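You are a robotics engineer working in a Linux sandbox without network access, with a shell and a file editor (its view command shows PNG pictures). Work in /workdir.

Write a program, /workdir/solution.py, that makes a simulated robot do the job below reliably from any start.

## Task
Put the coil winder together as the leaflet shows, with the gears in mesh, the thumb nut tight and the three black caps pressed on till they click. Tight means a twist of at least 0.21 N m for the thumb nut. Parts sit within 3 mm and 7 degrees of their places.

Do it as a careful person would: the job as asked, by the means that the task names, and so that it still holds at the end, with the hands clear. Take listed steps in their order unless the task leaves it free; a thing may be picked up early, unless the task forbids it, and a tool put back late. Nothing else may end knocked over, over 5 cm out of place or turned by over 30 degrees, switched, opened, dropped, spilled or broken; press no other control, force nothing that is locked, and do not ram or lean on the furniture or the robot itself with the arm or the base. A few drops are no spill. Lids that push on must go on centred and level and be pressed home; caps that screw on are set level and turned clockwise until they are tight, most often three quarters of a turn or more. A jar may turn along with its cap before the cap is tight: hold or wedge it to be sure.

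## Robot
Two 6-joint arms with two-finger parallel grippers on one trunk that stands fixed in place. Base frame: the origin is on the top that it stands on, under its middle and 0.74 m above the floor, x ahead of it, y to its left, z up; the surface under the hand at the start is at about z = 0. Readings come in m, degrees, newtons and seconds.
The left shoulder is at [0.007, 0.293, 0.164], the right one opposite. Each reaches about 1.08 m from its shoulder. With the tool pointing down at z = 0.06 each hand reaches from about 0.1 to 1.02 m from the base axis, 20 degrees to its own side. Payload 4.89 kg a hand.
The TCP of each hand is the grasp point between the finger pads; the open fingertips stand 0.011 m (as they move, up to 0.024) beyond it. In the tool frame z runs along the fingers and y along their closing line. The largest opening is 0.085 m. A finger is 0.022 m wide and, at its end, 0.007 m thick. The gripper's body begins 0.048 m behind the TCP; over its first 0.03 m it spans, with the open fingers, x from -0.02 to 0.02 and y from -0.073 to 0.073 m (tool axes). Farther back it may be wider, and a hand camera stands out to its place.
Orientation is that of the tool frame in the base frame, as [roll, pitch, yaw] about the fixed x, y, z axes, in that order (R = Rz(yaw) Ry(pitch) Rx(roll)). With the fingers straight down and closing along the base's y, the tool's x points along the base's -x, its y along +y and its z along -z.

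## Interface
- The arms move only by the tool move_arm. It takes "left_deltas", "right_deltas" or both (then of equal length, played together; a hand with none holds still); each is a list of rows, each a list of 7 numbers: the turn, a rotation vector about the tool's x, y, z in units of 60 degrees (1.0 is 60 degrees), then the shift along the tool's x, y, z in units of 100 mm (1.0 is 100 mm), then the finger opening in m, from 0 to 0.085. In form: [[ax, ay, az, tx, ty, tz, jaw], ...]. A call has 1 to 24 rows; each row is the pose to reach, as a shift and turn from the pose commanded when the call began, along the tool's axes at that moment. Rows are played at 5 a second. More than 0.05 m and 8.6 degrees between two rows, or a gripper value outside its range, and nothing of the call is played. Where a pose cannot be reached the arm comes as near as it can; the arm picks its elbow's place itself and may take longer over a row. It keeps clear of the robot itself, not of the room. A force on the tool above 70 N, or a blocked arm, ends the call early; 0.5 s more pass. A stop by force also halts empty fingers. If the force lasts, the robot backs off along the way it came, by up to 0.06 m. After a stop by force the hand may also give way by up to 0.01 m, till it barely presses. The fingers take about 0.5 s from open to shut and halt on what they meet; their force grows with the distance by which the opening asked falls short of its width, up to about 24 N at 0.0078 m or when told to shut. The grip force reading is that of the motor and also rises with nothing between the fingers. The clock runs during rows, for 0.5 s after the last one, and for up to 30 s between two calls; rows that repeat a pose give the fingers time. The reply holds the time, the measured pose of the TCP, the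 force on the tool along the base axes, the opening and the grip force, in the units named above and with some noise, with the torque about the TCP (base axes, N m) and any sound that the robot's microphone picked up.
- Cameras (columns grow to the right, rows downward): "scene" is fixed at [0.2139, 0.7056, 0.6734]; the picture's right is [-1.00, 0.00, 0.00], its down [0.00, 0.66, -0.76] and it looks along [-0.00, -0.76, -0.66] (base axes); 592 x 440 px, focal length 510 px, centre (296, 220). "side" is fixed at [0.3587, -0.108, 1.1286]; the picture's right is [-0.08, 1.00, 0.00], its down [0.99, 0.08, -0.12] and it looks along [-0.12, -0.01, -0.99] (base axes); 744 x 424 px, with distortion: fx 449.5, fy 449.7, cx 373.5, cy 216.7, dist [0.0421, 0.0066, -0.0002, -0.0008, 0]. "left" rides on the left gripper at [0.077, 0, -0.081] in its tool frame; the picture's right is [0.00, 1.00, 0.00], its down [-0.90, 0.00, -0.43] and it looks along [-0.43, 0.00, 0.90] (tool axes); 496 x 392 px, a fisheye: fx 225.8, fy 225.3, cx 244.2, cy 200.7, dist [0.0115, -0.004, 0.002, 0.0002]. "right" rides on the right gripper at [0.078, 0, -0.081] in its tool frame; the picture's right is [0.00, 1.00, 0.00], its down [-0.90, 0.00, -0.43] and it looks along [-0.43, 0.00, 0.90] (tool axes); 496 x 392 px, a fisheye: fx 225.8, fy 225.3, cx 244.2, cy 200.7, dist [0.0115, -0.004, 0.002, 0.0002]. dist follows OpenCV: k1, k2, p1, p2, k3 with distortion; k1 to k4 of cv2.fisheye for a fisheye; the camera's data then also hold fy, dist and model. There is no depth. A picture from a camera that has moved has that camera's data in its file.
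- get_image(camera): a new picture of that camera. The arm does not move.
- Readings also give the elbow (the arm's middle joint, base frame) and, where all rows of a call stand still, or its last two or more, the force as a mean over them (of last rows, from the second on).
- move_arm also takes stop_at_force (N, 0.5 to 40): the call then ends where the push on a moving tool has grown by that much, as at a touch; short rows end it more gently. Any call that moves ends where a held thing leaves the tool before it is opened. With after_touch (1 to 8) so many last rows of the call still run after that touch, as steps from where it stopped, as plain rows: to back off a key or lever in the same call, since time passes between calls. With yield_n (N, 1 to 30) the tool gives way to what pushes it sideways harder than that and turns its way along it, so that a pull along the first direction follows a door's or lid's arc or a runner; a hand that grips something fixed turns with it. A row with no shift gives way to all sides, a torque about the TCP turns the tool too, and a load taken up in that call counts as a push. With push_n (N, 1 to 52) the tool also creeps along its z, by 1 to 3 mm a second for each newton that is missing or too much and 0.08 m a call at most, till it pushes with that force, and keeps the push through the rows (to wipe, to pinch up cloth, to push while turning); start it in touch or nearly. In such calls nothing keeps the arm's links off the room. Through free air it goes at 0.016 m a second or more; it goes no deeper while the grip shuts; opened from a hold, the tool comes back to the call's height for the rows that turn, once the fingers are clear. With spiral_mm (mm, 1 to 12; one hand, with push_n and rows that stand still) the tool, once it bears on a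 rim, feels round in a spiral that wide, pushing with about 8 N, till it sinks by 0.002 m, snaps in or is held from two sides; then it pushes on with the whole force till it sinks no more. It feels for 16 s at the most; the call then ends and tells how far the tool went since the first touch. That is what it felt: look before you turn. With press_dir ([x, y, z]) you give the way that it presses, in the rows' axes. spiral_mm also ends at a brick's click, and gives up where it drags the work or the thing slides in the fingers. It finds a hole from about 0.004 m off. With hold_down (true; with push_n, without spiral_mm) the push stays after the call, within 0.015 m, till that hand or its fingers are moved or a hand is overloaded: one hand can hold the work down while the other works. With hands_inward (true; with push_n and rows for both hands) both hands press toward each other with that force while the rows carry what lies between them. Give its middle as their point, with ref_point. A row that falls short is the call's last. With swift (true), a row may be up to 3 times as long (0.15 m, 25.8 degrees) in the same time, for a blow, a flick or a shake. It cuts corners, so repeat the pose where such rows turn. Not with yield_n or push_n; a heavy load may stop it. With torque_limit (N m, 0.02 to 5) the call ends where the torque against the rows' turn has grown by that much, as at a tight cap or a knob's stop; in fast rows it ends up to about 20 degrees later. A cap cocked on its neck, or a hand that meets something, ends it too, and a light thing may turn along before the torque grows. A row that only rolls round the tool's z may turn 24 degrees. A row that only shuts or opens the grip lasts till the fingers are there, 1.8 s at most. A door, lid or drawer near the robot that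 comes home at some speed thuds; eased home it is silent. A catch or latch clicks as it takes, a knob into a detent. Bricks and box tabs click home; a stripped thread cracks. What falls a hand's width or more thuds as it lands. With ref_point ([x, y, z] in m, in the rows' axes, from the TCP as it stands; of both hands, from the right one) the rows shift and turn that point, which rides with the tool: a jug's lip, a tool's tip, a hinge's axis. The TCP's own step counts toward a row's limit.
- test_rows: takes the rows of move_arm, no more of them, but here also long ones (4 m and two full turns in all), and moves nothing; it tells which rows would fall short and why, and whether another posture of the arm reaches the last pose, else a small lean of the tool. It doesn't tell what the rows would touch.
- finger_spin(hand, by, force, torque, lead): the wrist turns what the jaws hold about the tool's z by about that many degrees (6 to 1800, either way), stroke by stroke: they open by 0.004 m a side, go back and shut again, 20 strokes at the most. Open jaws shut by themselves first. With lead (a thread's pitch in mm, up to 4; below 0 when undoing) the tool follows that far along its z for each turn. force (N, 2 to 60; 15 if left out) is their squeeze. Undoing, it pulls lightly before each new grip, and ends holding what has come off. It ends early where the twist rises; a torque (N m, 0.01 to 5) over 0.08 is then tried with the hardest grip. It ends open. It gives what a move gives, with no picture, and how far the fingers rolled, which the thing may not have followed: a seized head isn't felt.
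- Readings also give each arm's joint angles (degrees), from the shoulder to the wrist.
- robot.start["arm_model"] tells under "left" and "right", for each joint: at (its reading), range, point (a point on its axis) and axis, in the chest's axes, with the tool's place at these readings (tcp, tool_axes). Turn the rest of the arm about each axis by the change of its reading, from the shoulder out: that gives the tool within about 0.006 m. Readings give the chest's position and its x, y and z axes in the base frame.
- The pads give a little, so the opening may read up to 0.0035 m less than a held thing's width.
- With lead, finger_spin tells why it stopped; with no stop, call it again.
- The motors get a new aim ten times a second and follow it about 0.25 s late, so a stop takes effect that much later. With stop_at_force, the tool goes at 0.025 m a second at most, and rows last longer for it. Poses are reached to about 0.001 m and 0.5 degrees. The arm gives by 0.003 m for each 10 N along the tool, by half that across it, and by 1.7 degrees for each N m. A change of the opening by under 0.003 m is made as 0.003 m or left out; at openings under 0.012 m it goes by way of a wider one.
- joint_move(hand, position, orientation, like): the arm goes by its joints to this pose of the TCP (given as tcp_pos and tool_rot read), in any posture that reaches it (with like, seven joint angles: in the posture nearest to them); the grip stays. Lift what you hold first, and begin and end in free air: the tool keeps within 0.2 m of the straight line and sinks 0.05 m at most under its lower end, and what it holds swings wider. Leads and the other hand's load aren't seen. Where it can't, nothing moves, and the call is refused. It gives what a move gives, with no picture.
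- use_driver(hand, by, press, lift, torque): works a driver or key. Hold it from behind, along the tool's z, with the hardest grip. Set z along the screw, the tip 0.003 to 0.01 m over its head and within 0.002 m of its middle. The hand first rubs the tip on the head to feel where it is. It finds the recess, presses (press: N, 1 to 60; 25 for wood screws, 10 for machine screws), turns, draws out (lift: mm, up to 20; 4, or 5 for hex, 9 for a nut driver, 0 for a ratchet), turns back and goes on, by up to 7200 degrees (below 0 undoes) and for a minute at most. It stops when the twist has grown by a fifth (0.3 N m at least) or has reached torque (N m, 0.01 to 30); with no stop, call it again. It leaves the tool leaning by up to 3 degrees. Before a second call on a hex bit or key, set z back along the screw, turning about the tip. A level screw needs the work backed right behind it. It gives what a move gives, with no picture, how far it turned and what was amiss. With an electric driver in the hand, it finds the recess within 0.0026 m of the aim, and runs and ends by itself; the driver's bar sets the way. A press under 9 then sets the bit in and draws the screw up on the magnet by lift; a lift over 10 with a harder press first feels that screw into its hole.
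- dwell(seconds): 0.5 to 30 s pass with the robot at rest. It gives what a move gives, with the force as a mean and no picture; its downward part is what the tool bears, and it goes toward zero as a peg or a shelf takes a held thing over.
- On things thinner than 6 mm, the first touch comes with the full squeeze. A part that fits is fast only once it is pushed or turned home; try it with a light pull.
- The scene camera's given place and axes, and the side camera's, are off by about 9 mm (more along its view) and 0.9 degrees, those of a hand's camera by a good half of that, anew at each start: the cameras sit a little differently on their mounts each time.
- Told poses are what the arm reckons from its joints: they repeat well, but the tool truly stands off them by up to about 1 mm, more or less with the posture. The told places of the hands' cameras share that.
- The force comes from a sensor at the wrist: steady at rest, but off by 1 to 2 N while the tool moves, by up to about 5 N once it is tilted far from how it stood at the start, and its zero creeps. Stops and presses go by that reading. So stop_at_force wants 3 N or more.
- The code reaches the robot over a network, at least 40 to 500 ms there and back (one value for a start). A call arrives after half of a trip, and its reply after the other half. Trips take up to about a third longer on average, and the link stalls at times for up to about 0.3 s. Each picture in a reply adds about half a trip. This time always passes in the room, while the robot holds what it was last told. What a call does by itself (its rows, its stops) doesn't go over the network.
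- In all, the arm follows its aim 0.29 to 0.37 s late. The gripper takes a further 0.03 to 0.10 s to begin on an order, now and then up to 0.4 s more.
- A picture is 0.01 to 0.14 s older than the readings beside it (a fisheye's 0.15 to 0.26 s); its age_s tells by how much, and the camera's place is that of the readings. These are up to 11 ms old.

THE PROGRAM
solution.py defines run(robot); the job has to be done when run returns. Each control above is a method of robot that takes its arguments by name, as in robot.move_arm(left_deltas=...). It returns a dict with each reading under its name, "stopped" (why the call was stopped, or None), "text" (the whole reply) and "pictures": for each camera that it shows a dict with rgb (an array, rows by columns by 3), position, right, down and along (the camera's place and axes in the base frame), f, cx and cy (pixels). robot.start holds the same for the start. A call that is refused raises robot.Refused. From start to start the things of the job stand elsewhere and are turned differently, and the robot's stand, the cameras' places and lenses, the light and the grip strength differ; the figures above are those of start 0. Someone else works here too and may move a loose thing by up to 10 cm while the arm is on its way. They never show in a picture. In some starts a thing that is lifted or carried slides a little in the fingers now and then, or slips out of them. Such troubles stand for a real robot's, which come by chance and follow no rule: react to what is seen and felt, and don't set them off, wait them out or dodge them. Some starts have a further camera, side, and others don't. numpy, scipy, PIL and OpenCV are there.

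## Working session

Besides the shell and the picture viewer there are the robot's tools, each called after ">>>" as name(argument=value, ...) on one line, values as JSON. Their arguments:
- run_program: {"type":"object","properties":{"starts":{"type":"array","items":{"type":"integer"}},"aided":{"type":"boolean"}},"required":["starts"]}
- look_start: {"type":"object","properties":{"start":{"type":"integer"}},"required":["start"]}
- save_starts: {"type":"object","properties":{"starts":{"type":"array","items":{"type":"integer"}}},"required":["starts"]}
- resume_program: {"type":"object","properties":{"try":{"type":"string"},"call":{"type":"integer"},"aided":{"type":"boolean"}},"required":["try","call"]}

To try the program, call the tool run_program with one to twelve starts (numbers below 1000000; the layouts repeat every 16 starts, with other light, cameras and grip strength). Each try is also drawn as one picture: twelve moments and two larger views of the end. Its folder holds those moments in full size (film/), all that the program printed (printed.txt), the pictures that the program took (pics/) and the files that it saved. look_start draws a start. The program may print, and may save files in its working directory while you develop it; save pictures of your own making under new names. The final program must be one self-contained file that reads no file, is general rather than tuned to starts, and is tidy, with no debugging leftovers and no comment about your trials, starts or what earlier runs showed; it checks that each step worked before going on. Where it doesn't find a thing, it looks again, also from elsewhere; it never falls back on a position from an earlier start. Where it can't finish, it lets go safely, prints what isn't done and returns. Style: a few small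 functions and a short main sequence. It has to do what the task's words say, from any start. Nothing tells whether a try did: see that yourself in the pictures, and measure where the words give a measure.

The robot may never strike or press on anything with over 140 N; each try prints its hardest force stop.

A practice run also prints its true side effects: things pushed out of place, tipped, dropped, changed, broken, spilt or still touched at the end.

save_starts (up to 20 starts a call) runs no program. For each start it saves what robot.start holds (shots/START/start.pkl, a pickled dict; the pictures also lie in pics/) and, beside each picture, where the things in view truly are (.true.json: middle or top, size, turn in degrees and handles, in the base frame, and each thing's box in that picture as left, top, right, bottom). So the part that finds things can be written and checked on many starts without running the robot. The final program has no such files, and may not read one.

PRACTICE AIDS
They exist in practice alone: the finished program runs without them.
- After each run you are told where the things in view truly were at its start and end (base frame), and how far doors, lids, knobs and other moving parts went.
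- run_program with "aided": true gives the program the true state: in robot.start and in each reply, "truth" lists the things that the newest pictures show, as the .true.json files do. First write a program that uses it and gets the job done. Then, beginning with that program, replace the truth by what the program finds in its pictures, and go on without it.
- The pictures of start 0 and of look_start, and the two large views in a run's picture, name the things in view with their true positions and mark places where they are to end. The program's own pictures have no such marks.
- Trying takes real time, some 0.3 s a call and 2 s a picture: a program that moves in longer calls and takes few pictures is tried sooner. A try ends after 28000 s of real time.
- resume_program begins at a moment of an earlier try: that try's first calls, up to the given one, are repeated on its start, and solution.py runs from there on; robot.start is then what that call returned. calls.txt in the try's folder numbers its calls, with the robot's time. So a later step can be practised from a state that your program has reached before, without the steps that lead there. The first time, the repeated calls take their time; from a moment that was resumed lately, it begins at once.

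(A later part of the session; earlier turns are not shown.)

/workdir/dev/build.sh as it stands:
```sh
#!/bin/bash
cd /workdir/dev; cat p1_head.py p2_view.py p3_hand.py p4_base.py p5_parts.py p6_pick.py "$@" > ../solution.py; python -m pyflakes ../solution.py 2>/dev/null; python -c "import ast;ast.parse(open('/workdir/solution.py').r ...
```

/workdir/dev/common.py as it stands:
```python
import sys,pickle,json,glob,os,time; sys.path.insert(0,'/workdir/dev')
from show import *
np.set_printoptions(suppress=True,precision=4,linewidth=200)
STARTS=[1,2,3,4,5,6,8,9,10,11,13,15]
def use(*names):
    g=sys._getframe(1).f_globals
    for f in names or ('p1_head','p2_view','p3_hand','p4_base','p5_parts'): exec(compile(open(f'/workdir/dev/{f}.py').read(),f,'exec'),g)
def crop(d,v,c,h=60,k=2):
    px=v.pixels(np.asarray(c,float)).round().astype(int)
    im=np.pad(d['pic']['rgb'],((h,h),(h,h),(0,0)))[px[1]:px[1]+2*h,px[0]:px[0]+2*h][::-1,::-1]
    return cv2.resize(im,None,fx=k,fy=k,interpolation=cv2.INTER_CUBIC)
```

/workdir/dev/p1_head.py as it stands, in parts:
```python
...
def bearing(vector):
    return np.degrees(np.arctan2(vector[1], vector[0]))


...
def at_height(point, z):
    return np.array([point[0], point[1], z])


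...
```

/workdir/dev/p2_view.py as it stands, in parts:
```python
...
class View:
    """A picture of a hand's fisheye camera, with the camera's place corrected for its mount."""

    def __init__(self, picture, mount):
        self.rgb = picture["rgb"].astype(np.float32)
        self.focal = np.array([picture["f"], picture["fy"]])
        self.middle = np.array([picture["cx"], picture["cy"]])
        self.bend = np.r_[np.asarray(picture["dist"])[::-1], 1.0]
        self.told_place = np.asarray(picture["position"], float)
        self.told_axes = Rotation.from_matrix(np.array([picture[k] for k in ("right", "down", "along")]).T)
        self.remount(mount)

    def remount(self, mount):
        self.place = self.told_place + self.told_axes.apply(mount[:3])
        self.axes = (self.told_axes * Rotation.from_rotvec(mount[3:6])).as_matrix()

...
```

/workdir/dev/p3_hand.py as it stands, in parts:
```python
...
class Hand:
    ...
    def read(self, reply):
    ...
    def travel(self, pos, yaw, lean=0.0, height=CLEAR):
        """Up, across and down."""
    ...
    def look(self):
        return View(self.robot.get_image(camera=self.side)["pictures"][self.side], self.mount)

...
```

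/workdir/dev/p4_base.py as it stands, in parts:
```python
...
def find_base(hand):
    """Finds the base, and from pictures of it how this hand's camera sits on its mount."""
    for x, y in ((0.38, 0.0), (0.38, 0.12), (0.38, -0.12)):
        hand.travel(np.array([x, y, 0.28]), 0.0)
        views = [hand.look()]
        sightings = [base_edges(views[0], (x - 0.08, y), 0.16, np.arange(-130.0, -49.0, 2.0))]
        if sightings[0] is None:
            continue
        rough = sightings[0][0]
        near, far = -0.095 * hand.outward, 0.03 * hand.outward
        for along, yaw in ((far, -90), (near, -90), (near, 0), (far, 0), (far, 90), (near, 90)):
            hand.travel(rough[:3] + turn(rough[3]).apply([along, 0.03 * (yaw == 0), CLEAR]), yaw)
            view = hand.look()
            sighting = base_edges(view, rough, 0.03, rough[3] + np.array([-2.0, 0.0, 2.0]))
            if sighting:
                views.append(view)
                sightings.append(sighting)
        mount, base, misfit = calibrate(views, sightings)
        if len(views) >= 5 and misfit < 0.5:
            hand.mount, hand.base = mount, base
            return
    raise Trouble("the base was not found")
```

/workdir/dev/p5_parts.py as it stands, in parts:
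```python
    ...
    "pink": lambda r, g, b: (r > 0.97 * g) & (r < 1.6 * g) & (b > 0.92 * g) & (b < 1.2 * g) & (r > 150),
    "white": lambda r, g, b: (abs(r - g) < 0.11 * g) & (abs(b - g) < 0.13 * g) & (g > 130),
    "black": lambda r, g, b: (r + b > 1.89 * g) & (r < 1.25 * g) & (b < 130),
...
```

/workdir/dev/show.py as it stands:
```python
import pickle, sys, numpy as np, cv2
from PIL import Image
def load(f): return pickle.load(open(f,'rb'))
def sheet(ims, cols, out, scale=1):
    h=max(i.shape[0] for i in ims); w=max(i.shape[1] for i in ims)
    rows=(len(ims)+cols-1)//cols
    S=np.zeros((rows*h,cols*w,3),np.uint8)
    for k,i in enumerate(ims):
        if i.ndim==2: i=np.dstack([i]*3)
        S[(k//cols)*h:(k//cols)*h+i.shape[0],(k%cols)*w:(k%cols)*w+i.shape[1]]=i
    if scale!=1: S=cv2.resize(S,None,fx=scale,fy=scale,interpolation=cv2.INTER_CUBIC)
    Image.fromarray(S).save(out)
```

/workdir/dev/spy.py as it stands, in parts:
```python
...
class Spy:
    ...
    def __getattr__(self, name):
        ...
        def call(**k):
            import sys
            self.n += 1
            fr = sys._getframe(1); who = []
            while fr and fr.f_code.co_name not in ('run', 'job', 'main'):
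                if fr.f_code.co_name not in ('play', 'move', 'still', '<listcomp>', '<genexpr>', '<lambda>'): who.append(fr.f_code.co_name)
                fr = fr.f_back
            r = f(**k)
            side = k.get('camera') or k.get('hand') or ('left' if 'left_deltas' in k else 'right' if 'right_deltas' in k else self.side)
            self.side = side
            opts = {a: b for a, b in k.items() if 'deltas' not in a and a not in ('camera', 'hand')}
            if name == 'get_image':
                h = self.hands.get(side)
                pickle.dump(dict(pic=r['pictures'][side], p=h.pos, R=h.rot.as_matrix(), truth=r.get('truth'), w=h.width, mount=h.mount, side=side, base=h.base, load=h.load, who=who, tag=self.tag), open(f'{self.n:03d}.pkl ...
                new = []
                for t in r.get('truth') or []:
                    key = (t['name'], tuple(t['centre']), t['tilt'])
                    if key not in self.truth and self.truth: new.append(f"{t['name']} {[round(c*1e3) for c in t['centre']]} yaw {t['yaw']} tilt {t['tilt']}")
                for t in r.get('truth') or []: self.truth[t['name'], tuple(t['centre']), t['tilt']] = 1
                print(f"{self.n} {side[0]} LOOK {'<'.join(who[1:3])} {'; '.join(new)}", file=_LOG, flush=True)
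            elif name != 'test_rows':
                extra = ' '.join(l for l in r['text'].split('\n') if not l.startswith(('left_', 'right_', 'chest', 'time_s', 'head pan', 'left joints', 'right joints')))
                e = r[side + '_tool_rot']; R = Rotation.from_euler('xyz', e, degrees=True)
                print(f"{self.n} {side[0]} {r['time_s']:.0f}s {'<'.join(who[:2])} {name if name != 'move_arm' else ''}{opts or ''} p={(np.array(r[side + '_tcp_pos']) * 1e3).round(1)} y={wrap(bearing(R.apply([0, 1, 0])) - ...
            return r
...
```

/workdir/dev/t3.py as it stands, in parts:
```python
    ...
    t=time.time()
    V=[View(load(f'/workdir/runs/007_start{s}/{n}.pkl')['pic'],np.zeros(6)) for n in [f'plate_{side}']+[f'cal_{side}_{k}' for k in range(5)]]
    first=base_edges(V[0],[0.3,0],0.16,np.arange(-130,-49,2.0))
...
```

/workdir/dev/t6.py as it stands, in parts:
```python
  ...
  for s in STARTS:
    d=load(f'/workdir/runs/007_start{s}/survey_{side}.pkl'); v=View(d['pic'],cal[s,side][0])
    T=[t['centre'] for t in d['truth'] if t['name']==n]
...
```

View /workdir/v/a.png

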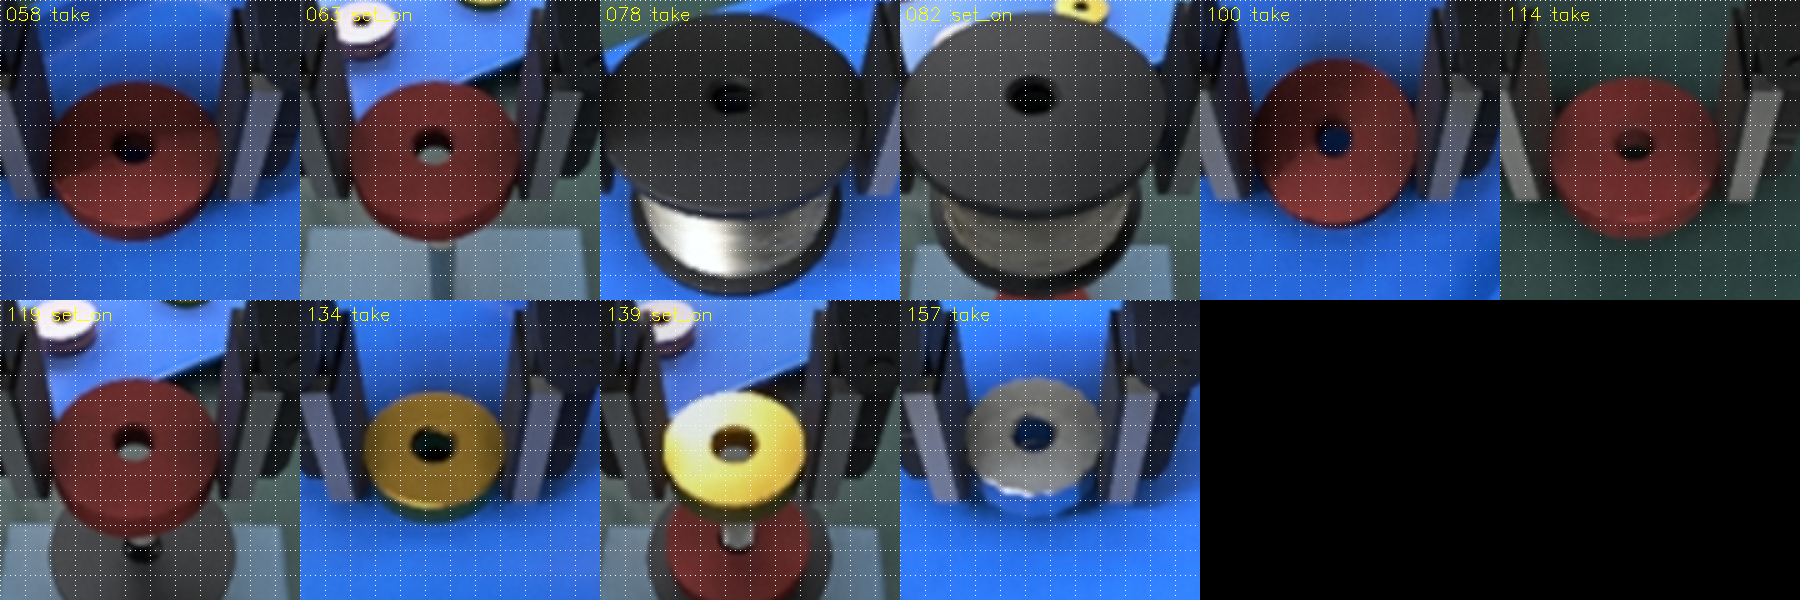

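```bash
cd /workdir/dev; cat > t12.py <<'E'
from common import *; use()
R=sys.argv[1]
for f in sorted(glob.glob(R+'/*.pkl'))[:32]:
    d=load(f); c=d['pic']; v=View(c,np.zeros(6))
    rel=Rotation.from_matrix(d['R'].T@v.axes)
    print(f[-7:-4],d['side'][0],d['who'][1],(d['p']*1e3).round(0),round(bearing(d['R'][:,1])-90),(d['R'].T@(v.place-d['p'])*1e3).round(2),rel.as_euler('xyz',degrees=True).round(2),c['age_s'])
E
python t12.py ../runs/008_start1
```

```text
007 r find_base [380.   0. 280.] 0 [ 77.    0.1 -80. ] [-25.44  -0.03  90.02] 0.246
010 r find_base [326.  58. 124.] -90 [ 77.26  -0.11 -80.43] [-25.47  -0.03  90.01] 0.235
014 r find_base [327. -66. 123.] -90 [ 77.14  -0.07 -80.27] [-25.48  -0.12  89.99] 0.246
018 r find_base [356. -66. 124.] 0 [ 77.12   0.19 -80.1 ] [-25.48  -0.05  90.05] 0.244
022 r find_base [358.  59. 124.] 0 [ 77.26   0.28 -80.23] [-25.45  -0.03  90.07] 0.245
026 r find_base [327.  58. 124.] -270 [ 76.9    0.19 -80.4 ] [-25.51   0.1   90.04] 0.234
030 r find_base [326. -67. 124.] -270 [ 76.84   0.35 -80.37] [-25.42   0.08  90.  ] 0.245
035 l find_base [380.  -0. 280.] 0 [ 77.5   1.3 -82.1] [-25.41  -0.04  90.05] 0.228
038 l find_base [320.   5. 137.] -90 [ 78.05  -0.77 -81.76] [-25.48  -0.05  90.05] 0.231
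040 l find_base [321. 130. 135.] -90 [ 78.23  -0.61 -82.05] [-25.52  -0.06  90.03] 0.238
042 l find_base [350. 130. 136.] 0 [ 77.61   1.37 -82.06] [-25.45  -0.05  90.06] 0.223
044 l find_base [349.   4. 137.] 0 [ 77.24   1.31 -81.97] [-25.41  -0.07  90.03] 0.221
046 l find_base [320.   6. 137.] 90 [ 75.7    0.54 -82.1 ] [-25.45   0.04  90.02] 0.239
048 l find_base [320. 130. 137.] 90 [ 76.19   0.35 -81.93] [-25.56   0.05  90.06] 0.246
051 l outlooks [370. 340. 301.] 0 [ 77.66   0.96 -81.93] [-25.44  -0.03  90.  ] 0.225
054 l hover [409. 363.  88.] -9 [ 77.5    1.38 -82.19] [-25.42  -0.05  90.06] 0.221
058 l take [411. 363.  28.] -10 [ 77.49   1.15 -81.93] [-25.44  -0.07  90.04] 0.22
063 l set_on [326. 130. 125.] -270 [ 75.61   0.44 -82.36] [-25.5    0.07  89.97] 0.247
068 l done [326. 129. 167.] 90 [ 75.83   0.34 -81.9 ] [-25.51   0.03  89.99] 0.228
071 l outlooks [370. 339. 300.] 0 [ 77.35   1.17 -82.07] [-25.38  -0.01  90.05] 0.217
074 l hover [361. 432. 107.] 2 [ 77.43   1.22 -81.87] [-25.45  -0.06  90.02] 0.216
078 l take [360. 433.  46.] 2 [ 77.3    1.36 -82.  ] [-25.43  -0.04  90.  ] 0.225
082 l set_on [326. 128. 143.] -270 [ 75.89   0.55 -81.94] [-25.5    0.03  90.05] 0.241
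088 l done [327. 126. 121.] -270 [ 75.65   0.37 -81.85] [-25.5    0.05  90.06] 0.231
091 l outlooks [370. 339. 300.] 0 [ 77.32   1.16 -81.97] [-25.45   0.03  90.05] 0.243
096 l hover [256. 355.  88.] -19 [ 77.56   1.19 -81.63] [-25.4   -0.09  90.  ] 0.228
100 l take [238. 362.  30.] -18 [ 78.02   1.06 -81.9 ] [-25.4   -0.07  90.09] 0.236
110 l hover [212.   1.  84.] -70 [ 78.13  -0.21 -81.97] [-25.52  -0.1   90.03] 0.227
114 l take [212.   2.  24.] -70 [ 77.98  -0.15 -82.37] [-25.49  -0.02  90.  ] 0.217
119 l set_on [326. 129. 124.] -270 [ 75.6    0.51 -82.1 ] [-25.41   0.03  90.01] 0.241
124 l done [327. 129. 164.] -270 [ 75.4    0.59 -82.  ] [-25.44   0.09  90.  ] 0.246
127 l outlooks [370. 340. 300.] 0 [ 77.39   1.14 -82.23] [-25.45  -0.04  90.06] 0.249
```

```bash
cd /workdir/dev; python - <<'E'
s=open('p2_view.py').read()
s=s.replace('''    """A picture of a hand's fisheye camera, with the camera's place corrected for its mount."""

    def __init__(self, picture, mount):''','''    """A picture of a hand's fisheye camera, whose place follows from the TCP and the camera's mount."""

    def __init__(self, picture, tcp, mount):''')
s=s.replace('''        self.told_place = np.asarray(picture["position"], float)
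''','''        self.tcp = tcp
''')
s=s.replace("self.place = self.told_place + self.told_axes.apply(mount[:3])","self.place = self.tcp + self.told_axes.apply(LENS + mount[:3])")
s=s.replace('''pictures

class View''','''pictures

LENS = np.array([0.0, -0.0346, -0.1062])      # the lens as seen from the TCP, along the camera's axes


class View''')
open('p2_view.py','w').write(s)
s=open('p3_hand.py').read()
s=s.replace('''        return View(self.robot.get_image(camera=self.side)["pictures"][self.side], self.mount)''','''        reply = self.robot.get_image(camera=self.side)
        self.read(reply)
        return View(reply["pictures"][self.side], self.pos, self.mount)''')
open('p3_hand.py','w').write(s)
s=open('p5_parts.py').read()
s=s.replace("(g > 130)","(g > 85)")
open('p5_parts.py','w').write(s)
s=open('spy.py').read()
s=s.replace("p=h.pos, R=h.rot.as_matrix()","p=np.array(r[side + '_tcp_pos']), R=Rotation.from_euler('xyz', r[side + '_tool_rot'], degrees=True).as_matrix()")
s=s.replace("{extra[:400]}","{extra.replace('the commanded pose', '').replace('the force on the tool changed by as much as was asked;  now lies on the row', 'FORCE').replace(chr(39) + 's line, as far along as the tool got', '')[:400]}")
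open('spy.py','w').write(s)
E
cat >> common.py <<'E'
def viewof(d,mount=None):
    return sys._getframe(1).f_globals['View'](d['pic'],d['p'],d['mount'] if mount is None else mount)
E
sed -i "s/V=\[View(load(f'\/workdir\/runs\/007_start{s}\/{n}.pkl')\['pic'\],np.zeros(6)) for n/V=[viewof(load(f'\/workdir\/runs\/007_start{s}\/{n}.pkl'),np.zeros(6)) for n/" t3.py; sed -i "s/View(d\['pic'\],cal\[s,side\]\[0\])/viewof(d,cal[s,side][0])/" t6.py; python t3.py | cut -c1-120 | head -8; python t6.py | tail -10; ./build.sh e7.py spy.py
```

```text
1 left [0, 1, 2, 3, 4, 5] [-2.   2.2  1.7] [-0.56 -0.34  0.37] [326.9  30.3] -90.93 0.19 0.9
1 right [0, 1, 2, 3, 4, 5] [-0.1  0.8 -9.8] [-0.5   0.32 -0.31] [326.7  29.9] -89.86 0.2 0.9
2 left [0, 1, 2, 3, 4, 5] [ 7.7 -3.9  4.9] [ 0.17 -0.1   0.43] [277. -20.] -90.55 0.18 0.8
2 right [0, 1, 2, 3, 4, 5] [0.1 3.9 5.9] [-0.28  0.19  0.11] [276.7 -20.5] -89.92 0.21 0.8
3 left [0, 1, 2, 3, 4, 5] [ 1.1 -1.9 -3.6] [ 0.31 -0.56  0.44] [327.1  30.9] -90.75 0.21 0.8
3 right [0, 1, 2, 3, 4, 5] [-1.7 -3.4 -5.3] [ 0.14 -0.13 -0.51] [327.1  30.5] -89.96 0.2 0.8
4 left [0, 1, 2, 3, 4, 5] [-0.8  5.3  2.8] [ 0.53  0.25 -0.28] [327.2  30.6] -89.96 0.2 0.8
4 right [0, 1, 2, 3, 4, 5] [5.4 1.1 3.5] [-0.03  0.85  0.27] [327.3  30. ] -90.27 0.2 0.9
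brake pad        mean [-0.07  0.23 -0.2   4.    0.84  0.94] sd [0.42 0.58 1.19 0.  ] min [0.74 0.89]
wire spool       mean [-0.36  0.28 -0.1   4.    0.79  0.82] sd [0.52 0.59 0.35 0.  ] min [0.72 0.75]
pressure plate   mean [-0.3   0.3  -0.2   4.    0.85  0.92] sd [0.44 0.65 0.53 0.  ] min [0.77 0.83]
thumb nut        mean [-0.19  0.35 -0.43  4.    0.86  0.99] sd [0.38 0.61 0.57 0.  ] min [0.79 0.97]
guide pulley     mean [-0.08  0.32  0.09  4.    0.93  0.99] sd [0.59 0.54 0.56 0.  ] min [0.88 0.96]
crank gear       mean [ 0.08 -0.07 -0.94  4.    0.78  0.95] sd [0.47 0.73 1.3  0.  ] min [0.64 0.85]
idler gear       mean [ 0.4  -0.4   0.04  4.    0.82  0.95] sd [0.74 0.56 1.74 0.  ] min [0.73 0.83]
chuck pinion     mean [ 0.41 -0.2   0.29  4.    0.94  0.98] sd [0.32 0.66 0.67 0.  ] min [0.84 0.94]
push cap         mean [-0.09 -0.54 -0.9   4.    0.8   0.82] sd [0.45 0.64 2.43 0.  ] min [0.69 0.74]
winding mandrel  mean [-0.29 -0.05 -0.48 -0.    0.74  0.74] sd [0.73 0.44 0.53 0.  ] min [0.56 0.27]
```

>>> run_program(starts=[1,10], aided=true)

```text
start 1: the program crashed; ended at 12 s after 7 calls; force stops 0; side effects: none; picture: runs/009_start1/film.png
truly, at the start (base frame, m): brake pad middle [0.237, 0.361, 0.008], turned -59.0 degrees; brake pad middle [0.411, 0.362, 0.008], turned -59.0 degrees; wire spool middle [0.363, 0.432, 0.024], turned -59.0 degrees; pressure plate middle [0.348, 0.323, 0.008], turned -59.0 degrees; guide pulley middle [0.284, 0.284, 0.011], turned -59.0 degrees; chuck pinion middle [0.243, -0.249, 0.022], turned -80.0 degrees; idler gear middle [0.264, -0.336, 0.014], turned -80.0 degrees; crank gear middle [0.395, -0.302, 0.023], turned -80.0 degrees; winding mandrel middle [0.47, -0.026, 0.032], turned -87.0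 degrees; thumb nut middle [0.296, 0.397, 0.012], turned -59.0 degrees; push cap middle [0.311, -0.231, 0.011], turned -80.0 degrees; push cap middle [0.316, -0.286, 0.011], turned -80.0 degrees; push cap middle [0.375, -0.219, 0.011], turned -80.0 degrees; leaflet middle [0.636, 0.129, 0.133], turned -84.0 degrees; small carton middle [0.707, 0.46, 0.045], turned -84.0 degrees; mandrel holder middle [0.47, -0.026, 0.009], turned -87.0 degrees
truly, at the end (base frame, m): brake pad middle [0.237, 0.361, 0.008], turned -59.0 degrees; brake pad middle [0.411, 0.362, 0.008], turned -59.0 degrees; wire spool middle [0.363, 0.432, 0.024], turned -59.0 degrees; pressure plate middle [0.348, 0.323, 0.008], turned -59.0 degrees; guide pulley middle [0.284, 0.284, 0.011], turned -59.0 degrees; chuck pinion middle [0.243, -0.249, 0.022], turned -80.0 degrees; idler gear middle [0.264, -0.336, 0.014], turned -80.0 degrees; crank gear middle [0.395, -0.302, 0.023], turned -80.0 degrees; winding mandrel middle [0.47, -0.026, 0.032], turned -87.0 degrees; thumb nut middle [0.296, 0.397, 0.012], turned -59.0 degrees; push cap middle [0.311, -0.231, 0.011], turned -80.0 degrees; push cap middle [0.316, -0.286, 0.011], turned -80.0 degrees; push cap middle [0.375, -0.219, 0.011], turned -80.0 degrees; mandrel holder middle [0.47, -0.026, 0.009], turned -87.0 degrees; spool parts tray middle [0.324, 0.361, 0.008], turned -59.0 degrees; leaflet middle [0.636, 0.129, 0.133], turned -84.0 degrees
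Traceback (most recent call last):
  File "solution.py", line 656, in run
    _run(Spy(robot))
    ~~~~^^^^^^^^^^^^
  File "solution.py", line 591, in run
    find_base(h); note(h.side, h.mount, h.base)
    ~~~~~~~~~^^^
  File "solution.py", line 313, in find_base
    views = [hand.look()]
             ~~~~~~~~~^^
  File "solution.py", line 249, in look
    reply = self.robot.get_image(camera=self.side)
  File "solution.py", line 637, in call
    pickle.dump(dict(pic=r['pictures'][side], p=np.array(r[side + '_tcp_pos']), R=Rotation.from_euler('xyz', r[side + '_tool_rot'], degrees=True).as_matrix(), truth=r.get('truth'), w=h.width, mount=h.mount, side=side, base=h.base, load=h.load, who=who, tag=self.tag), open(f'{self.n:03d}.pkl', 'wb'))
                                                         ~^^^^^^^^^^^^^^^^^^^
KeyError: 'right_tcp_pos'

start 10: the program crashed; ended at 14 s after 7 calls; force stops 0; side effects: none; picture: runs/009_start10/film.png
truly, at the start (base frame, m): brake pad middle [0.204, 0.423, 0.008], turned -76.0 degrees; brake pad middle [0.372, 0.373, 0.008], turned -76.0 degrees; wire spool middle [0.346, 0.455, 0.024], turned -76.0 degrees; pressure plate middle [0.299, 0.355, 0.008], turned -76.0 degrees; guide pulley middle [0.227, 0.336, 0.011], turned -76.0 degrees; chuck pinion middle [0.139, -0.184, 0.022], turned -93.0 degrees; idler gear middle [0.138, -0.274, 0.014], turned -93.0 degrees; crank gear middle [0.274, -0.272, 0.023], turned -93.0 degrees; winding mandrel middle [0.38, -0.08, 0.032], turned -96.0 degrees; thumb nut middle [0.272, 0.441, 0.012], turned -76.0 degrees; push cap middle [0.209, -0.183, 0.011], turned -93.0 degrees; push cap middle [0.201, -0.238, 0.011], turned -93.0 degrees; push cap middle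 [0.274, -0.187, 0.011], turned -93.0 degrees; large unit middle [0.352, 0.935, 0.047], turned -30.0 degrees; leaflet middle [0.579, 0.048, 0.133], turned -93.0 degrees; large unit middle [0.352, 0.987, 0.047], turned -50.0 degrees
truly, at the end (base frame, m): brake pad middle [0.204, 0.423, 0.008], turned -76.0 degrees; brake pad middle [0.372, 0.373, 0.008], turned -76.0 degrees; wire spool middle [0.346, 0.455, 0.024], turned -76.0 degrees; pressure plate middle [0.299, 0.355, 0.008], turned -76.0 degrees; guide pulley middle [0.227, 0.336, 0.011], turned -76.0 degrees; chuck pinion middle [0.139, -0.184, 0.022], turned -93.0 degrees; idler gear middle [0.138, -0.274, 0.014], turned -93.0 degrees; crank gear middle [0.274, -0.272, 0.023], turned -93.0 degrees; winding mandrel middle [0.38, -0.08, 0.032], turned -96.0 degrees; thumb nut middle [0.272, 0.441, 0.012], turned -76.0 degrees; push cap middle [0.209, -0.183, 0.011], turned -93.0 degrees; push cap middle [0.201, -0.238, 0.011], turned -93.0 degrees; push cap middle [0.274, -0.187, 0.011], turned -93.0 degrees; leaflet middle [0.579, 0.048, 0.133], turned -93.0 degrees; mandrel holder middle [0.38, -0.08, 0.009], turned -96.0 degrees; spool parts tray middle [0.288, 0.398, 0.008], turned -76.0 degrees
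Traceback (most recent call last):
  File "solution.py", line 656, in run
    _run(Spy(robot))
    ~~~~^^^^^^^^^^^^
  File "solution.py", line 591, in run
    find_base(h); note(h.side, h.mount, h.base)
    ~~~~~~~~~^^^
  File "solution.py", line 313, in find_base
    views = [hand.look()]
             ~~~~~~~~~^^
  File "solution.py", line 249, in look
    reply = self.robot.get_image(camera=self.side)
  File "solution.py", line 637, in call
    pickle.dump(dict(pic=r['pictures'][side], p=np.array(r[side + '_tcp_pos']), R=Rotation.from_euler('xyz', r[side + '_tool_rot'], degrees=True).as_matrix(), truth=r.get('truth'), w=h.width, mount=h.mount, side=side, base=h.base, load=h.load, who=who, tag=self.tag), open(f'{self.n:03d}.pkl', 'wb'))
                                                         ~^^^^^^^^^^^^^^^^^^^
KeyError: 'right_tcp_pos'
```

```bash
cd /workdir/dev; python - <<'E'
s=open('p3_hand.py').read()
s=s.replace('''        reply = self.robot.get_image(camera=self.side)
        self.read(reply)
        return View(reply["pictures"][self.side], self.pos, self.mount)''','''        return View(self.robot.get_image(camera=self.side)["pictures"][self.side], self.pos, self.mount)''')
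open('p3_hand.py','w').write(s)
s=open('spy.py').read()
s=s.replace("p=np.array(r[side + '_tcp_pos']), R=Rotation.from_euler('xyz', r[side + '_tool_rot'], degrees=True).as_matrix()","p=h.pos, R=h.rot.as_matrix()")
open('spy.py','w').write(s)
s=open('p4_base.py').read()
s=s.replace("hand.travel(rough[:3] + turn","hand.travel(at_height(rough, 0.0) + turn")
open('p4_base.py','w').write(s)
E
./build.sh e7.py spy.py
```

```text
(no output)
```

>>> run_program(starts=[1,10], aided=true)

```text
start 1: the program crashed; ended at 227 s after 146 calls; force stops 0; side effects: none; picture: runs/010_start1/film.png
truly, at the start (base frame, m): brake pad middle [0.237, 0.361, 0.008], turned -59.0 degrees; brake pad middle [0.411, 0.362, 0.008], turned -59.0 degrees; wire spool middle [0.363, 0.432, 0.024], turned -59.0 degrees; pressure plate middle [0.348, 0.323, 0.008], turned -59.0 degrees; guide pulley middle [0.284, 0.284, 0.011], turned -59.0 degrees; chuck pinion middle [0.243, -0.249, 0.022], turned -80.0 degrees; idler gear middle [0.264, -0.336, 0.014], turned -80.0 degrees; crank gear middle [0.395, -0.302, 0.023], turned -80.0 degrees; winding mandrel middle [0.47, -0.026, 0.032], turned -87.0 degrees; thumb nut middle [0.296, 0.397, 0.012], turned -59.0 degrees; push cap middle [0.311, -0.231, 0.011], turned -80.0 degrees; push cap middle [0.316, -0.286, 0.011], turned -80.0 degrees; push cap middle [0.375, -0.219, 0.011], turned -80.0 degrees; leaflet middle [0.636, 0.129, 0.133], turned -84.0 degrees; small carton middle [0.707, 0.46, 0.045], turned -84.0 degrees; mandrel holder middle [0.47, -0.026, 0.009], turned -87.0 degrees
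truly, at the end (base frame, m): brake pad middle [0.327, 0.128, 0.066], turned 107.0 degrees; brake pad middle [0.327, 0.128, 0.018], turned 43.0 degrees; wire spool middle [0.327, 0.128, 0.042], turned 29.0 degrees; pressure plate middle [0.335, 0.234, 0.013], turned 127.0 degrees; guide pulley middle [0.284, 0.284, 0.011], turned -59.0 degrees; chuck pinion middle [0.243, -0.249, 0.022], turned -80.0 degrees; idler gear middle [0.264, -0.336, 0.014], turned -80.0 degrees; crank gear middle [0.395, -0.302, 0.023], turned -80.0 degrees; winding mandrel middle [0.47, -0.026, 0.032], turned -87.0 degrees; thumb nut middle [0.297, 0.399, 0.012], turned -51.0 degrees; push cap middle [0.311, -0.231, 0.011], turned -80.0 degrees; push cap middle [0.316, -0.286, 0.011], turned -80.0 degrees; push cap middle [0.375, -0.219, 0.011], turned -80.0 degrees; spool parts tray middle [0.324, 0.361, 0.008], turned -59.0 degrees; gear tray middle [0.326, -0.284, 0.008], turned -80.0 degrees; mandrel holder middle [0.47, -0.026, 0.009], turned -87.0 degrees
Traceback (most recent call last):
  File "solution.py", line 654, in run
    _run(Spy(robot))
    ~~~~^^^^^^^^^^^^
  File "solution.py", line 594, in run
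    robot.tag = 'nut'; pick(L, NUT); set_on(L, NUT, *S, 0.078)
                       ~~~~^^^^^^^^
  File "solution.py", line 553, in pick
    take(hand, part, *sight[:3])
    ~~~~^^^^^^^^^^^^^^^^^^^^^^^^
  File "solution.py", line 541, in take
    raise Trouble(f"the {part.name} is not in the hand")
<run_path>.Trouble: the thumb nut is not in the hand

start 10: the program ran to its end; ended at 930 s after 456 calls; force stops 0; side effects: none; picture: runs/010_start10/film.png
truly, at the start (base frame, m): brake pad middle [0.204, 0.423, 0.008], turned -76.0 degrees; brake pad middle [0.372, 0.373, 0.008], turned -76.0 degrees; wire spool middle [0.346, 0.455, 0.024], turned -76.0 degrees; pressure plate middle [0.299, 0.355, 0.008], turned -76.0 degrees; guide pulley middle [0.227, 0.336, 0.011], turned -76.0 degrees; chuck pinion middle [0.139, -0.184, 0.022], turned -93.0 degrees; idler gear middle [0.138, -0.274, 0.014], turned -93.0 degrees; crank gear middle [0.274, -0.272, 0.023], turned -93.0 degrees; winding mandrel middle [0.38, -0.08, 0.032], turned -96.0 degrees; thumb nut middle [0.272, 0.441, 0.012], turned -76.0 degrees; push cap middle [0.209, -0.183, 0.011], turned -93.0 degrees; push cap middle [0.201, -0.238, 0.011], turned -93.0 degrees; push cap middle [0.274, -0.187, 0.011], turned -93.0 degrees; large unit middle [0.352, 0.935, 0.047], turned -30.0 degrees; leaflet middle [0.579, 0.048, 0.133], turned -93.0 degrees; large unit middle [0.352, 0.987, 0.047], turned -50.0 degrees
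truly, at the end (base frame, m): brake pad middle [0.277, 0.178, 0.065], turned 89.0 degrees; brake pad middle [0.277, 0.178, 0.018], turned 30.0 degrees; wire spool middle [0.277, 0.178, 0.041], turned 9.0 degrees; pressure plate middle [0.277, 0.178, 0.073], turned 90.0 degrees; guide pulley middle [0.255, 0.116, 0.042], turned 90.0 degrees; chuck pinion middle [0.277, 0.064, 0.034], turned 5.0 degrees; idler gear middle [0.277, 0.034, 0.026], turned -127.0 degrees; crank gear middle [0.277, -0.011, 0.035], turned -14.0 degrees; winding mandrel middle [0.277, 0.064, 0.065], turned -56.0 degrees; thumb nut middle [0.277, 0.178, 0.085], turned -108.0 degrees; push cap middle [0.255, 0.116, 0.057], turned -76.0 degrees; push cap middle [0.277, -0.011, 0.045], turned -62.0 degrees; push cap middle [0.277, 0.034, 0.045], turned -65.0 degrees; spool parts tray middle [0.288, 0.398, 0.008], turned -76.0 degrees; gear tray middle [0.211, -0.238, 0.008], turned -93.0 degrees; mandrel holder middle [0.38, -0.081, 0.009], turned -96.0 degrees
solution.py:645: RuntimeWarning: invalid value encountered in arccos
  print(f"{self.n} {side[0]} {r['time_s']:.0f}s {'<'.join(who[:2])} {name if name != 'move_arm' else ''}{opts or ''} p={(np.array(r[side + '_tcp_pos']) * 1e3).round(1)} y={wrap(bearing(R.apply([0, 1, 0])) - 90):.1f} t={np.degrees(np.arccos(-R.apply(UP)[2])):.1f} F={r[side + '_contact_force']} Tz={r[side + '_ft_torque'][2]} w={r[side + '_gripper_width'] * 1e3:.1f} g={r[side + '_gripper_force']} {extra.replace('the commanded pose', '').replace('the force on the tool changed by as much as was asked;  now lies on the row', 'FORCE').replace(chr(39) + 's line, as far along as the tool got', '')[:400]}", file=_LOG, flush=True)
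```

```bash
cd /workdir/runs; tail -22 010_start1/log.txt | cut -c1-260; echo; grep "^#\|set_on\|twist\|finger_spin\|LOOK done\|s  " 010_start10/log.txt | grep -v "travel<" | cut -c1-420
```

```text
126 l 197s travel<set_on  p=[326.2 126.8 134.1] y=89.9 t=0.4 F=[-0.3, 0.0, 0.9] Tz=-0.03 w=22.0 g=0.1 stopped in row 15 (left hand): the held thing left the tool;  is now the measured one
127 l 198s travel<set_on  p=[326.1 126.8 124.3] y=89.8 t=0.4 F=[-0.7, -0.3, 1.8] Tz=0.02 w=22.0 g=0.0 
128 l LOOK set_on pressure plate [335, 234, 13] yaw 127.0 tilt 140
129 l 201s set_on {'stop_at_force': 4} p=[327.2 127.3  93.7] y=90.3 t=0.3 F=[0.0, -0.3, 2.6] Tz=0.0 w=22.0 g=0.5 stopped in row 2 (left hand): FORCE
# foot 0.06889829444696868 seat 0.07
130 l 202s grip<release  p=[326.9 127.3  93.6] y=90.3 t=0.3 F=[-0.3, -0.3, 1.1] Tz=-0.01 w=46.0 g=0.1 
131 l 204s release<done  p=[326.7 127.4 153.8] y=90.3 t=0.3 F=[-0.3, -0.3, 0.7] Tz=-0.01 w=46.0 g=0.1 
132 l 205s done  p=[326.7 127.3 153.7] y=90.3 t=0.3 F=[-0.3, -0.3, 0.8] Tz=-0.02 w=84.7 g=0.1 
133 l LOOK done 
134 l 207s travel<outlooks  p=[326.3 127.5 300.1] y=90.3 t=0.3 F=[-0.1, -0.5, 0.6] Tz=-0.03 w=84.7 g=0.1 
135 l 211s travel<outlooks  p=[370.2 339.5 299.5] y=0.0 t=0.3 F=[-0.8, -0.6, 1.2] Tz=0.0 w=84.7 g=0.1 
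136 l LOOK outlooks<candidates 
137 l 214s travel<hover  p=[211.3   0.6 163.5] y=-5.5 t=6.0 F=[-0.7, 0.4, 1.1] Tz=-0.01 w=84.7 g=0.0 
138 l 216s travel<hover  p=[212.   -0.6 135.6] y=-5.5 t=6.0 F=[-0.5, -0.2, 1.3] Tz=0.01 w=84.7 g=0.1 
139 l 219s travel<hover  p=[304.2 396.6 119.8] y=-6.0 t=5.9 F=[-0.5, -0.2, 1.1] Tz=-0.01 w=84.7 g=0.2 
140 l 220s travel<hover  p=[303.1 395.6  92.6] y=-5.5 t=6.0 F=[0.2, 0.0, 1.3] Tz=0.0 w=84.7 g=0.0 
141 l LOOK hover<pick 
142 l 222s take<pick  p=[299.1 397.3  62.2] y=-5.5 t=6.0 F=[-0.6, -0.2, 1.5] Tz=-0.01 w=44.8 g=0.0 
143 l 224s take<pick {'stop_at_force': 5} p=[296.2 396.7  31.6] y=-5.5 t=6.0 F=[0.4, 0.1, 1.0] Tz=0.01 w=44.8 g=0.1 
144 l 225s grip<take  p=[296.2 396.6  31.7] y=-5.5 t=6.0 F=[-0.3, -0.2, 1.1] Tz=0.01 w=29.6 g=34.4 
145 l LOOK take<pick 
146 l 227s take<pick  p=[296.  396.9 100.6] y=-5.9 t=5.9 F=[-0.2, -0.3, 0.6] Tz=-0.03 w=19.6 g=0.0 stopped in row 3 (left hand): the held thing left the tool;  is now the measured one

# right [-0.0015 -0.0005 -0.0031  0.0053 -0.0036  0.003 ] [  0.2782   0.0806   0.     -90.1282]
# left [ 0.0026  0.0023 -0.0068 -0.0001 -0.0031  0.0059] [  0.2768   0.0808   0.     -90.0079]
# brake pad (array([0.3706, 0.3738, 0.004 , 0.    ]), np.float64(-8.580324048956962), 0.0)
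53 l LOOK set_on brake pad [277, 179, 104] yaw 23.0 tilt 0
54 l 90s set_on {'stop_at_force': 4} p=[277.  177.9  98.4] y=89.9 t=0.1 F=[-0.3, 0.0, 0.2] Tz=0.0 w=36.9 g=1.6 stopped in row 1 (left hand): the held thing left the tool;  is now the measured one
# foot 0.07410212681212584 seat 0.014
58 l LOOK done brake pad [277, 178, 18] yaw 29.0 tilt 0
# spool (array([0.3449, 0.4543, 0.004 , 0.    ]), np.float64(6.94925217536059), 0.0)
72 l LOOK set_on wire spool [277, 178, 119] yaw 8.0 tilt 0
73 l 121s set_on {'stop_at_force': 4} p=[276.9 178.1  63.2] y=90.1 t=0.1 F=[-1.8, 0.1, 2.9] Tz=0.01 w=53.3 g=29.1 
# foot 0.02079998807700434 seat 0.022
77 l LOOK done wire spool [277, 178, 42] yaw 9.0 tilt 0
# brake pad (array([ 0.1619,  0.0513, -0.    ,  0.    ]), np.float64(-74.5802604917191), 0.0)
108 l LOOK set_on 
109 l 184s set_on {'stop_at_force': 4} p=[276.6 177.9  84.5] y=89.8 t=0.1 F=[0.2, 0.4, 1.0] Tz=0.0 w=37.2 g=2.3 stopped in row 3 (left hand): FORCE
# foot 0.060399221799142935 seat 0.062
113 l LOOK done brake pad [277, 178, 66] yaw 90.0 tilt 0
# pressure plate (array([0.163 , 0.0515, 0.    , 0.    ]), np.float64(-74.5802604917191), 0.0)
144 l LOOK set_on pressure plate [277, 179, 104] yaw 90.0 tilt 1
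145 l 245s set_on {'stop_at_force': 4} p=[276.9 178.3  95.4] y=90.1 t=0.0 F=[0.0, -0.1, -0.3] Tz=0.0 w=32.0 g=29.2 stopped in row 2 (left hand): FORCE
# foot 0.06970148151291997 seat 0.07
149 l LOOK done pressure plate [277, 179, 74] yaw 90.0 tilt 0
180 l LOOK set_on thumb nut [277, 178, 108] yaw 90.0 tilt 0
181 l 307s set_on {'stop_at_force': 4} p=[276.9 178.3 112.8] y=89.7 t=0.0 F=[-0.6, 0.6, 0.8] Tz=-0.01 w=29.9 g=30.4 stopped in row 1 (left hand): FORCE
# foot 0.08540055069672486 seat 0.078
182 l 374s  finger_spin{'by': 1800, 'force': 24, 'torque': 0.3, 'lead': 2.0} p=[276.5 178.1 108.1] y=-169.6 t=0.8 F=[0.3, 0.0, 0.6] Tz=-0.01 w=44.7 g=0.0 fingers rolled: 1160.0 strokes: 7
# : [24.4, -17.6, 0.0, 141.6, 124.2, 90.8, -145.2]
184 l 440s  finger_spin{'by': 1800, 'force': 24, 'torque': 0.3, 'lead': 2.0} p=[274.6 178.  105.1] y=-179.5 t=0.4 F=[-0.1, 0.4, 0.1] Tz=-0.01 w=44.7 g=0.2 fingers rolled: 910.0 strokes: 6
# s: [24.2, -17.6, 0.0, 142.1, 124.7, 90.4, -155.3]
186 l 477s  finger_spin{'by': 1800, 'force': 24, 'torque': 0.3, 'lead': 2.0} p=[276.8 177.8 104.2] y=-68.9 t=0.8 F=[0.3, -0.5, 0.8] Tz=-0.03 w=44.7 g=0.1 fingers rolled: 303.0 strokes: 4 stopped: the twist at the wrist rose to the torque asked for
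# : [-0.0558, 0.4652, 0.5701]
stopped: the twist at the wrist rose to the torque asked for
191 l LOOK done 
224 r LOOK set_on chuck pinion [278, 64, 60] yaw -77.0 tilt 0
225 r 535s set_on {'stop_at_force': 4} p=[278.1  64.2  58. ] y=90.1 t=0.3 F=[-0.7, -0.7, 1.4] Tz=0.0 w=17.7 g=32.7 hardest press of base, trunk or arm so far: 84 N stops so far: 4 stopped in row 2 (right hand): FORCE
# foot 0.015799204115431356 seat 0.0155
229 r LOOK done chuck pinion [277, 64, 34] yaw -77.0 tilt 0
261 l LOOK set_on guide pulley [255, 117, 79] yaw 90.0 tilt 0
262 l 597s set_on {'stop_at_force': 4} p=[254.9 116.7  59.3] y=90.0 t=0.2 F=[0.2, -0.3, 2.2] Tz=0.0 w=34.1 g=28.6 hardest press of base, trunk or arm so far: 84 N stops so far: 4 stopped in row 3 (left hand): FORCE
# foot 0.03499905945800873 seat 0.0355
266 l LOOK done guide pulley [255, 116, 42] yaw 90.0 tilt 0
299 r LOOK set_on idler gear [277, 34, 68] yaw -83.0 tilt 0
300 r 661s set_on {'stop_at_force': 4} p=[278.   33.3  61.1] y=89.8 t=0.3 F=[-0.6, -1.0, -0.4] Tz=0.01 w=19.5 g=30.3 hardest press of base, trunk or arm so far: 84 N stops so far: 9 stopped in row 2 (right hand): FORCE
# foot 0.025799852946057772 seat 0.0155
301 r 664s twist {'push_n': 3} p=[278.4  33.7  56.6] y=114.2 t=0.5 F=[-0.2, -0.3, 0.1] Tz=0.02 w=19.5 g=30.6 hardest press of base, trunk or arm so far: 84 N stops so far: 9
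# foot 0.021302075421898117
302 r 668s twist {'push_n': 3} p=[277.9  34.1  51.2] y=65.9 t=0.3 F=[-0.6, -3.8, 3.3] Tz=0.02 w=19.5 g=31.2 hardest press of base, trunk or arm so far: 84 N stops so far: 9
# foot 0.015900802938285837
303 r 669s  {'stop_at_force': 4} p=[278.   34.2  51.1] y=65.8 t=0.3 F=[-0.2, -0.7, 0.9] Tz=-0.02 w=19.5 g=30.8 hardest press of base, trunk or arm so far: 84 N stops so far: 9 stopped in row 2 (right hand): FORCE
# foot 0.01580056992817295
307 r LOOK done idler gear [277, 34, 26] yaw -105.0 tilt 0
328 r LOOK set_on crank gear [278, -11, 77] yaw -38.0 tilt 0
329 r 714s set_on {'stop_at_force': 4} p=[278.1 -11.4  65.1] y=90.2 t=nan F=[-0.6, -0.4, -0.5] Tz=0.0 w=55.9 g=28.0 hardest press of base, trunk or arm so far: 84 N stops so far: 9 stopped in row 1 (right hand): FORCE
# foot 0.04370020031184394 seat 0.0155
330 r 721s set_on {'push_n': 8, 'spiral_mm': 4} p=[277.6 -11.1  46.1] y=90.1 t=0.4 F=[0.2, 0.5, 0.8] Tz=-0.02 w=55.9 g=28.0 the right tool went since the first touch: [-0.0003, 0.0001, -0.0001] hardest press of base, trunk or arm so far: 84 N stops so far: 9 stopped in row 3 (right hand): it sank and bears again, or is held from two sides;  is now the measured one
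# foot 0.02470072180986703
331 r 723s twist {'push_n': 3} p=[277.8 -10.9  41.2] y=114.1 t=0.1 F=[-0.1, -0.4, 0.4] Tz=0.02 w=55.9 g=28.7 hardest press of base, trunk or arm so far: 84 N stops so far: 9
# foot 0.01979979780367226
332 r 725s  {'stop_at_force': 4} p=[277.9 -10.8  37.3] y=114.0 t=0.1 F=[-0.7, -0.2, 1.2] Tz=0.02 w=55.9 g=28.1 hardest press of base, trunk or arm so far: 84 N stops so far: 9 stopped in row 2 (right hand): FORCE
# foot 0.015899797803672254
336 r LOOK done idler gear [277, 33, 26] yaw -126.0 tilt 0; crank gear [277, -11, 35] yaw -14.0 tilt 0
367 r LOOK set_on push cap [255, 117, 78] yaw -83.0 tilt 0
368 r 783s set_on {'stop_at_force': 4} p=[256.  116.5  83.4] y=89.8 t=0.0 F=[-0.4, 0.2, -0.1] Tz=-0.02 w=16.9 g=28.9 hardest press of base, trunk or arm so far: 84 N stops so far: 9 stopped in row 1 (right hand): FORCE
# foot 0.056299685003861524 seat 0.047
369 r 785s  {'push_n': 15} p=[256.  116.2  76.8] y=89.8 t=0.0 F=[-3.7, -4.5, 14.8] Tz=-0.02 w=16.9 g=29.3 heard: snap hardest press of base, trunk or arm so far: 84 N stops so far: 9
# foot 0.049699685003861516
370 r 788s  {'push_n': 30} p=[256.  116.8  73.7] y=89.8 t=0.2 F=[-6.0, -5.7, 28.8] Tz=-0.01 w=16.4 g=28.0 hardest press of base, trunk or arm so far: 84 N stops so far: 9
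# foot 0.04659934628555346
374 r LOOK done push cap [255, 116, 57] yaw -76.0 tilt 0
389 r LOOK set_on push cap [278, 34, 65] yaw -51.0 tilt 0
390 r 819s set_on {'stop_at_force': 4} p=[278.7  34.1  72. ] y=89.8 t=0.2 F=[-0.6, -0.3, -0.3] Tz=0.01 w=16.9 g=26.8 hardest press of base, trunk or arm so far: 84 N stops so far: 9 stopped in row 1 (right hand): FORCE
# foot 0.044599998959082364 seat 0.034
391 r 822s  {'push_n': 15} p=[278.3  33.1  65.2] y=89.8 t=0.3 F=[-2.7, -3.2, 14.5] Tz=-0.01 w=16.9 g=26.6 hardest press of base, trunk or arm so far: 84 N stops so far: 9
# foot 0.0378004605762389
392 r 824s  {'push_n': 30} p=[278.2  34.2  60.3] y=89.9 t=0.1 F=[-6.0, -3.9, 29.9] Tz=-0.02 w=16.1 g=23.8 hardest press of base, trunk or arm so far: 84 N stops so far: 9
# foot 0.032899326121386234
396 r LOOK done push cap [277, 34, 45] yaw -65.0 tilt 0
427 r LOOK set_on push cap [277, -10, 65] yaw -83.0 tilt 0
428 r 882s set_on {'stop_at_force': 4} p=[278.4 -10.6  78.5] y=89.9 t=0.3 F=[0.0, 0.0, 1.0] Tz=0.01 w=16.9 g=28.3 hardest press of base, trunk or arm so far: 84 N stops so far: 9 stopped in row 1 (right hand): FORCE
# foot 0.05060095961494424 seat 0.034
429 r 885s  {'push_n': 15} p=[278.7 -10.4  78.2] y=89.8 t=0.3 F=[-1.3, -2.8, 15.4] Tz=-0.04 w=16.9 g=27.8 hardest press of base, trunk or arm so far: 84 N stops so far: 9
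# foot 0.050301464806597265
430 r 888s  {'push_n': 30} p=[278.8 -10.1  77.9] y=89.7 t=0.5 F=[-4.3, -4.9, 29.0] Tz=-0.08 w=16.9 g=28.1 hardest press of base, trunk or arm so far: 84 N stops so far: 9
# foot 0.05000235717309798
434 r LOOK done push cap [277, -11, 45] yaw -62.0 tilt 0
449 r LOOK set_on winding mandrel [277, 64, 91] yaw -55.0 tilt 1; mandrel holder [380, -81, 9] yaw -96.0 tilt 0
450 r 919s set_on {'stop_at_force': 4} p=[278.2  64.7  89.7] y=89.8 t=0.0 F=[-0.3, -0.8, 0.9] Tz=0.0 w=2.9 g=27.2 hardest press of base, trunk or arm so far: 84 N stops so far: 9 stopped in row 2 (right hand): FORCE
# foot 0.03649935225292234 seat 0.0375
454 r LOOK done winding mandrel [277, 64, 65] yaw -56.0 tilt 0
```

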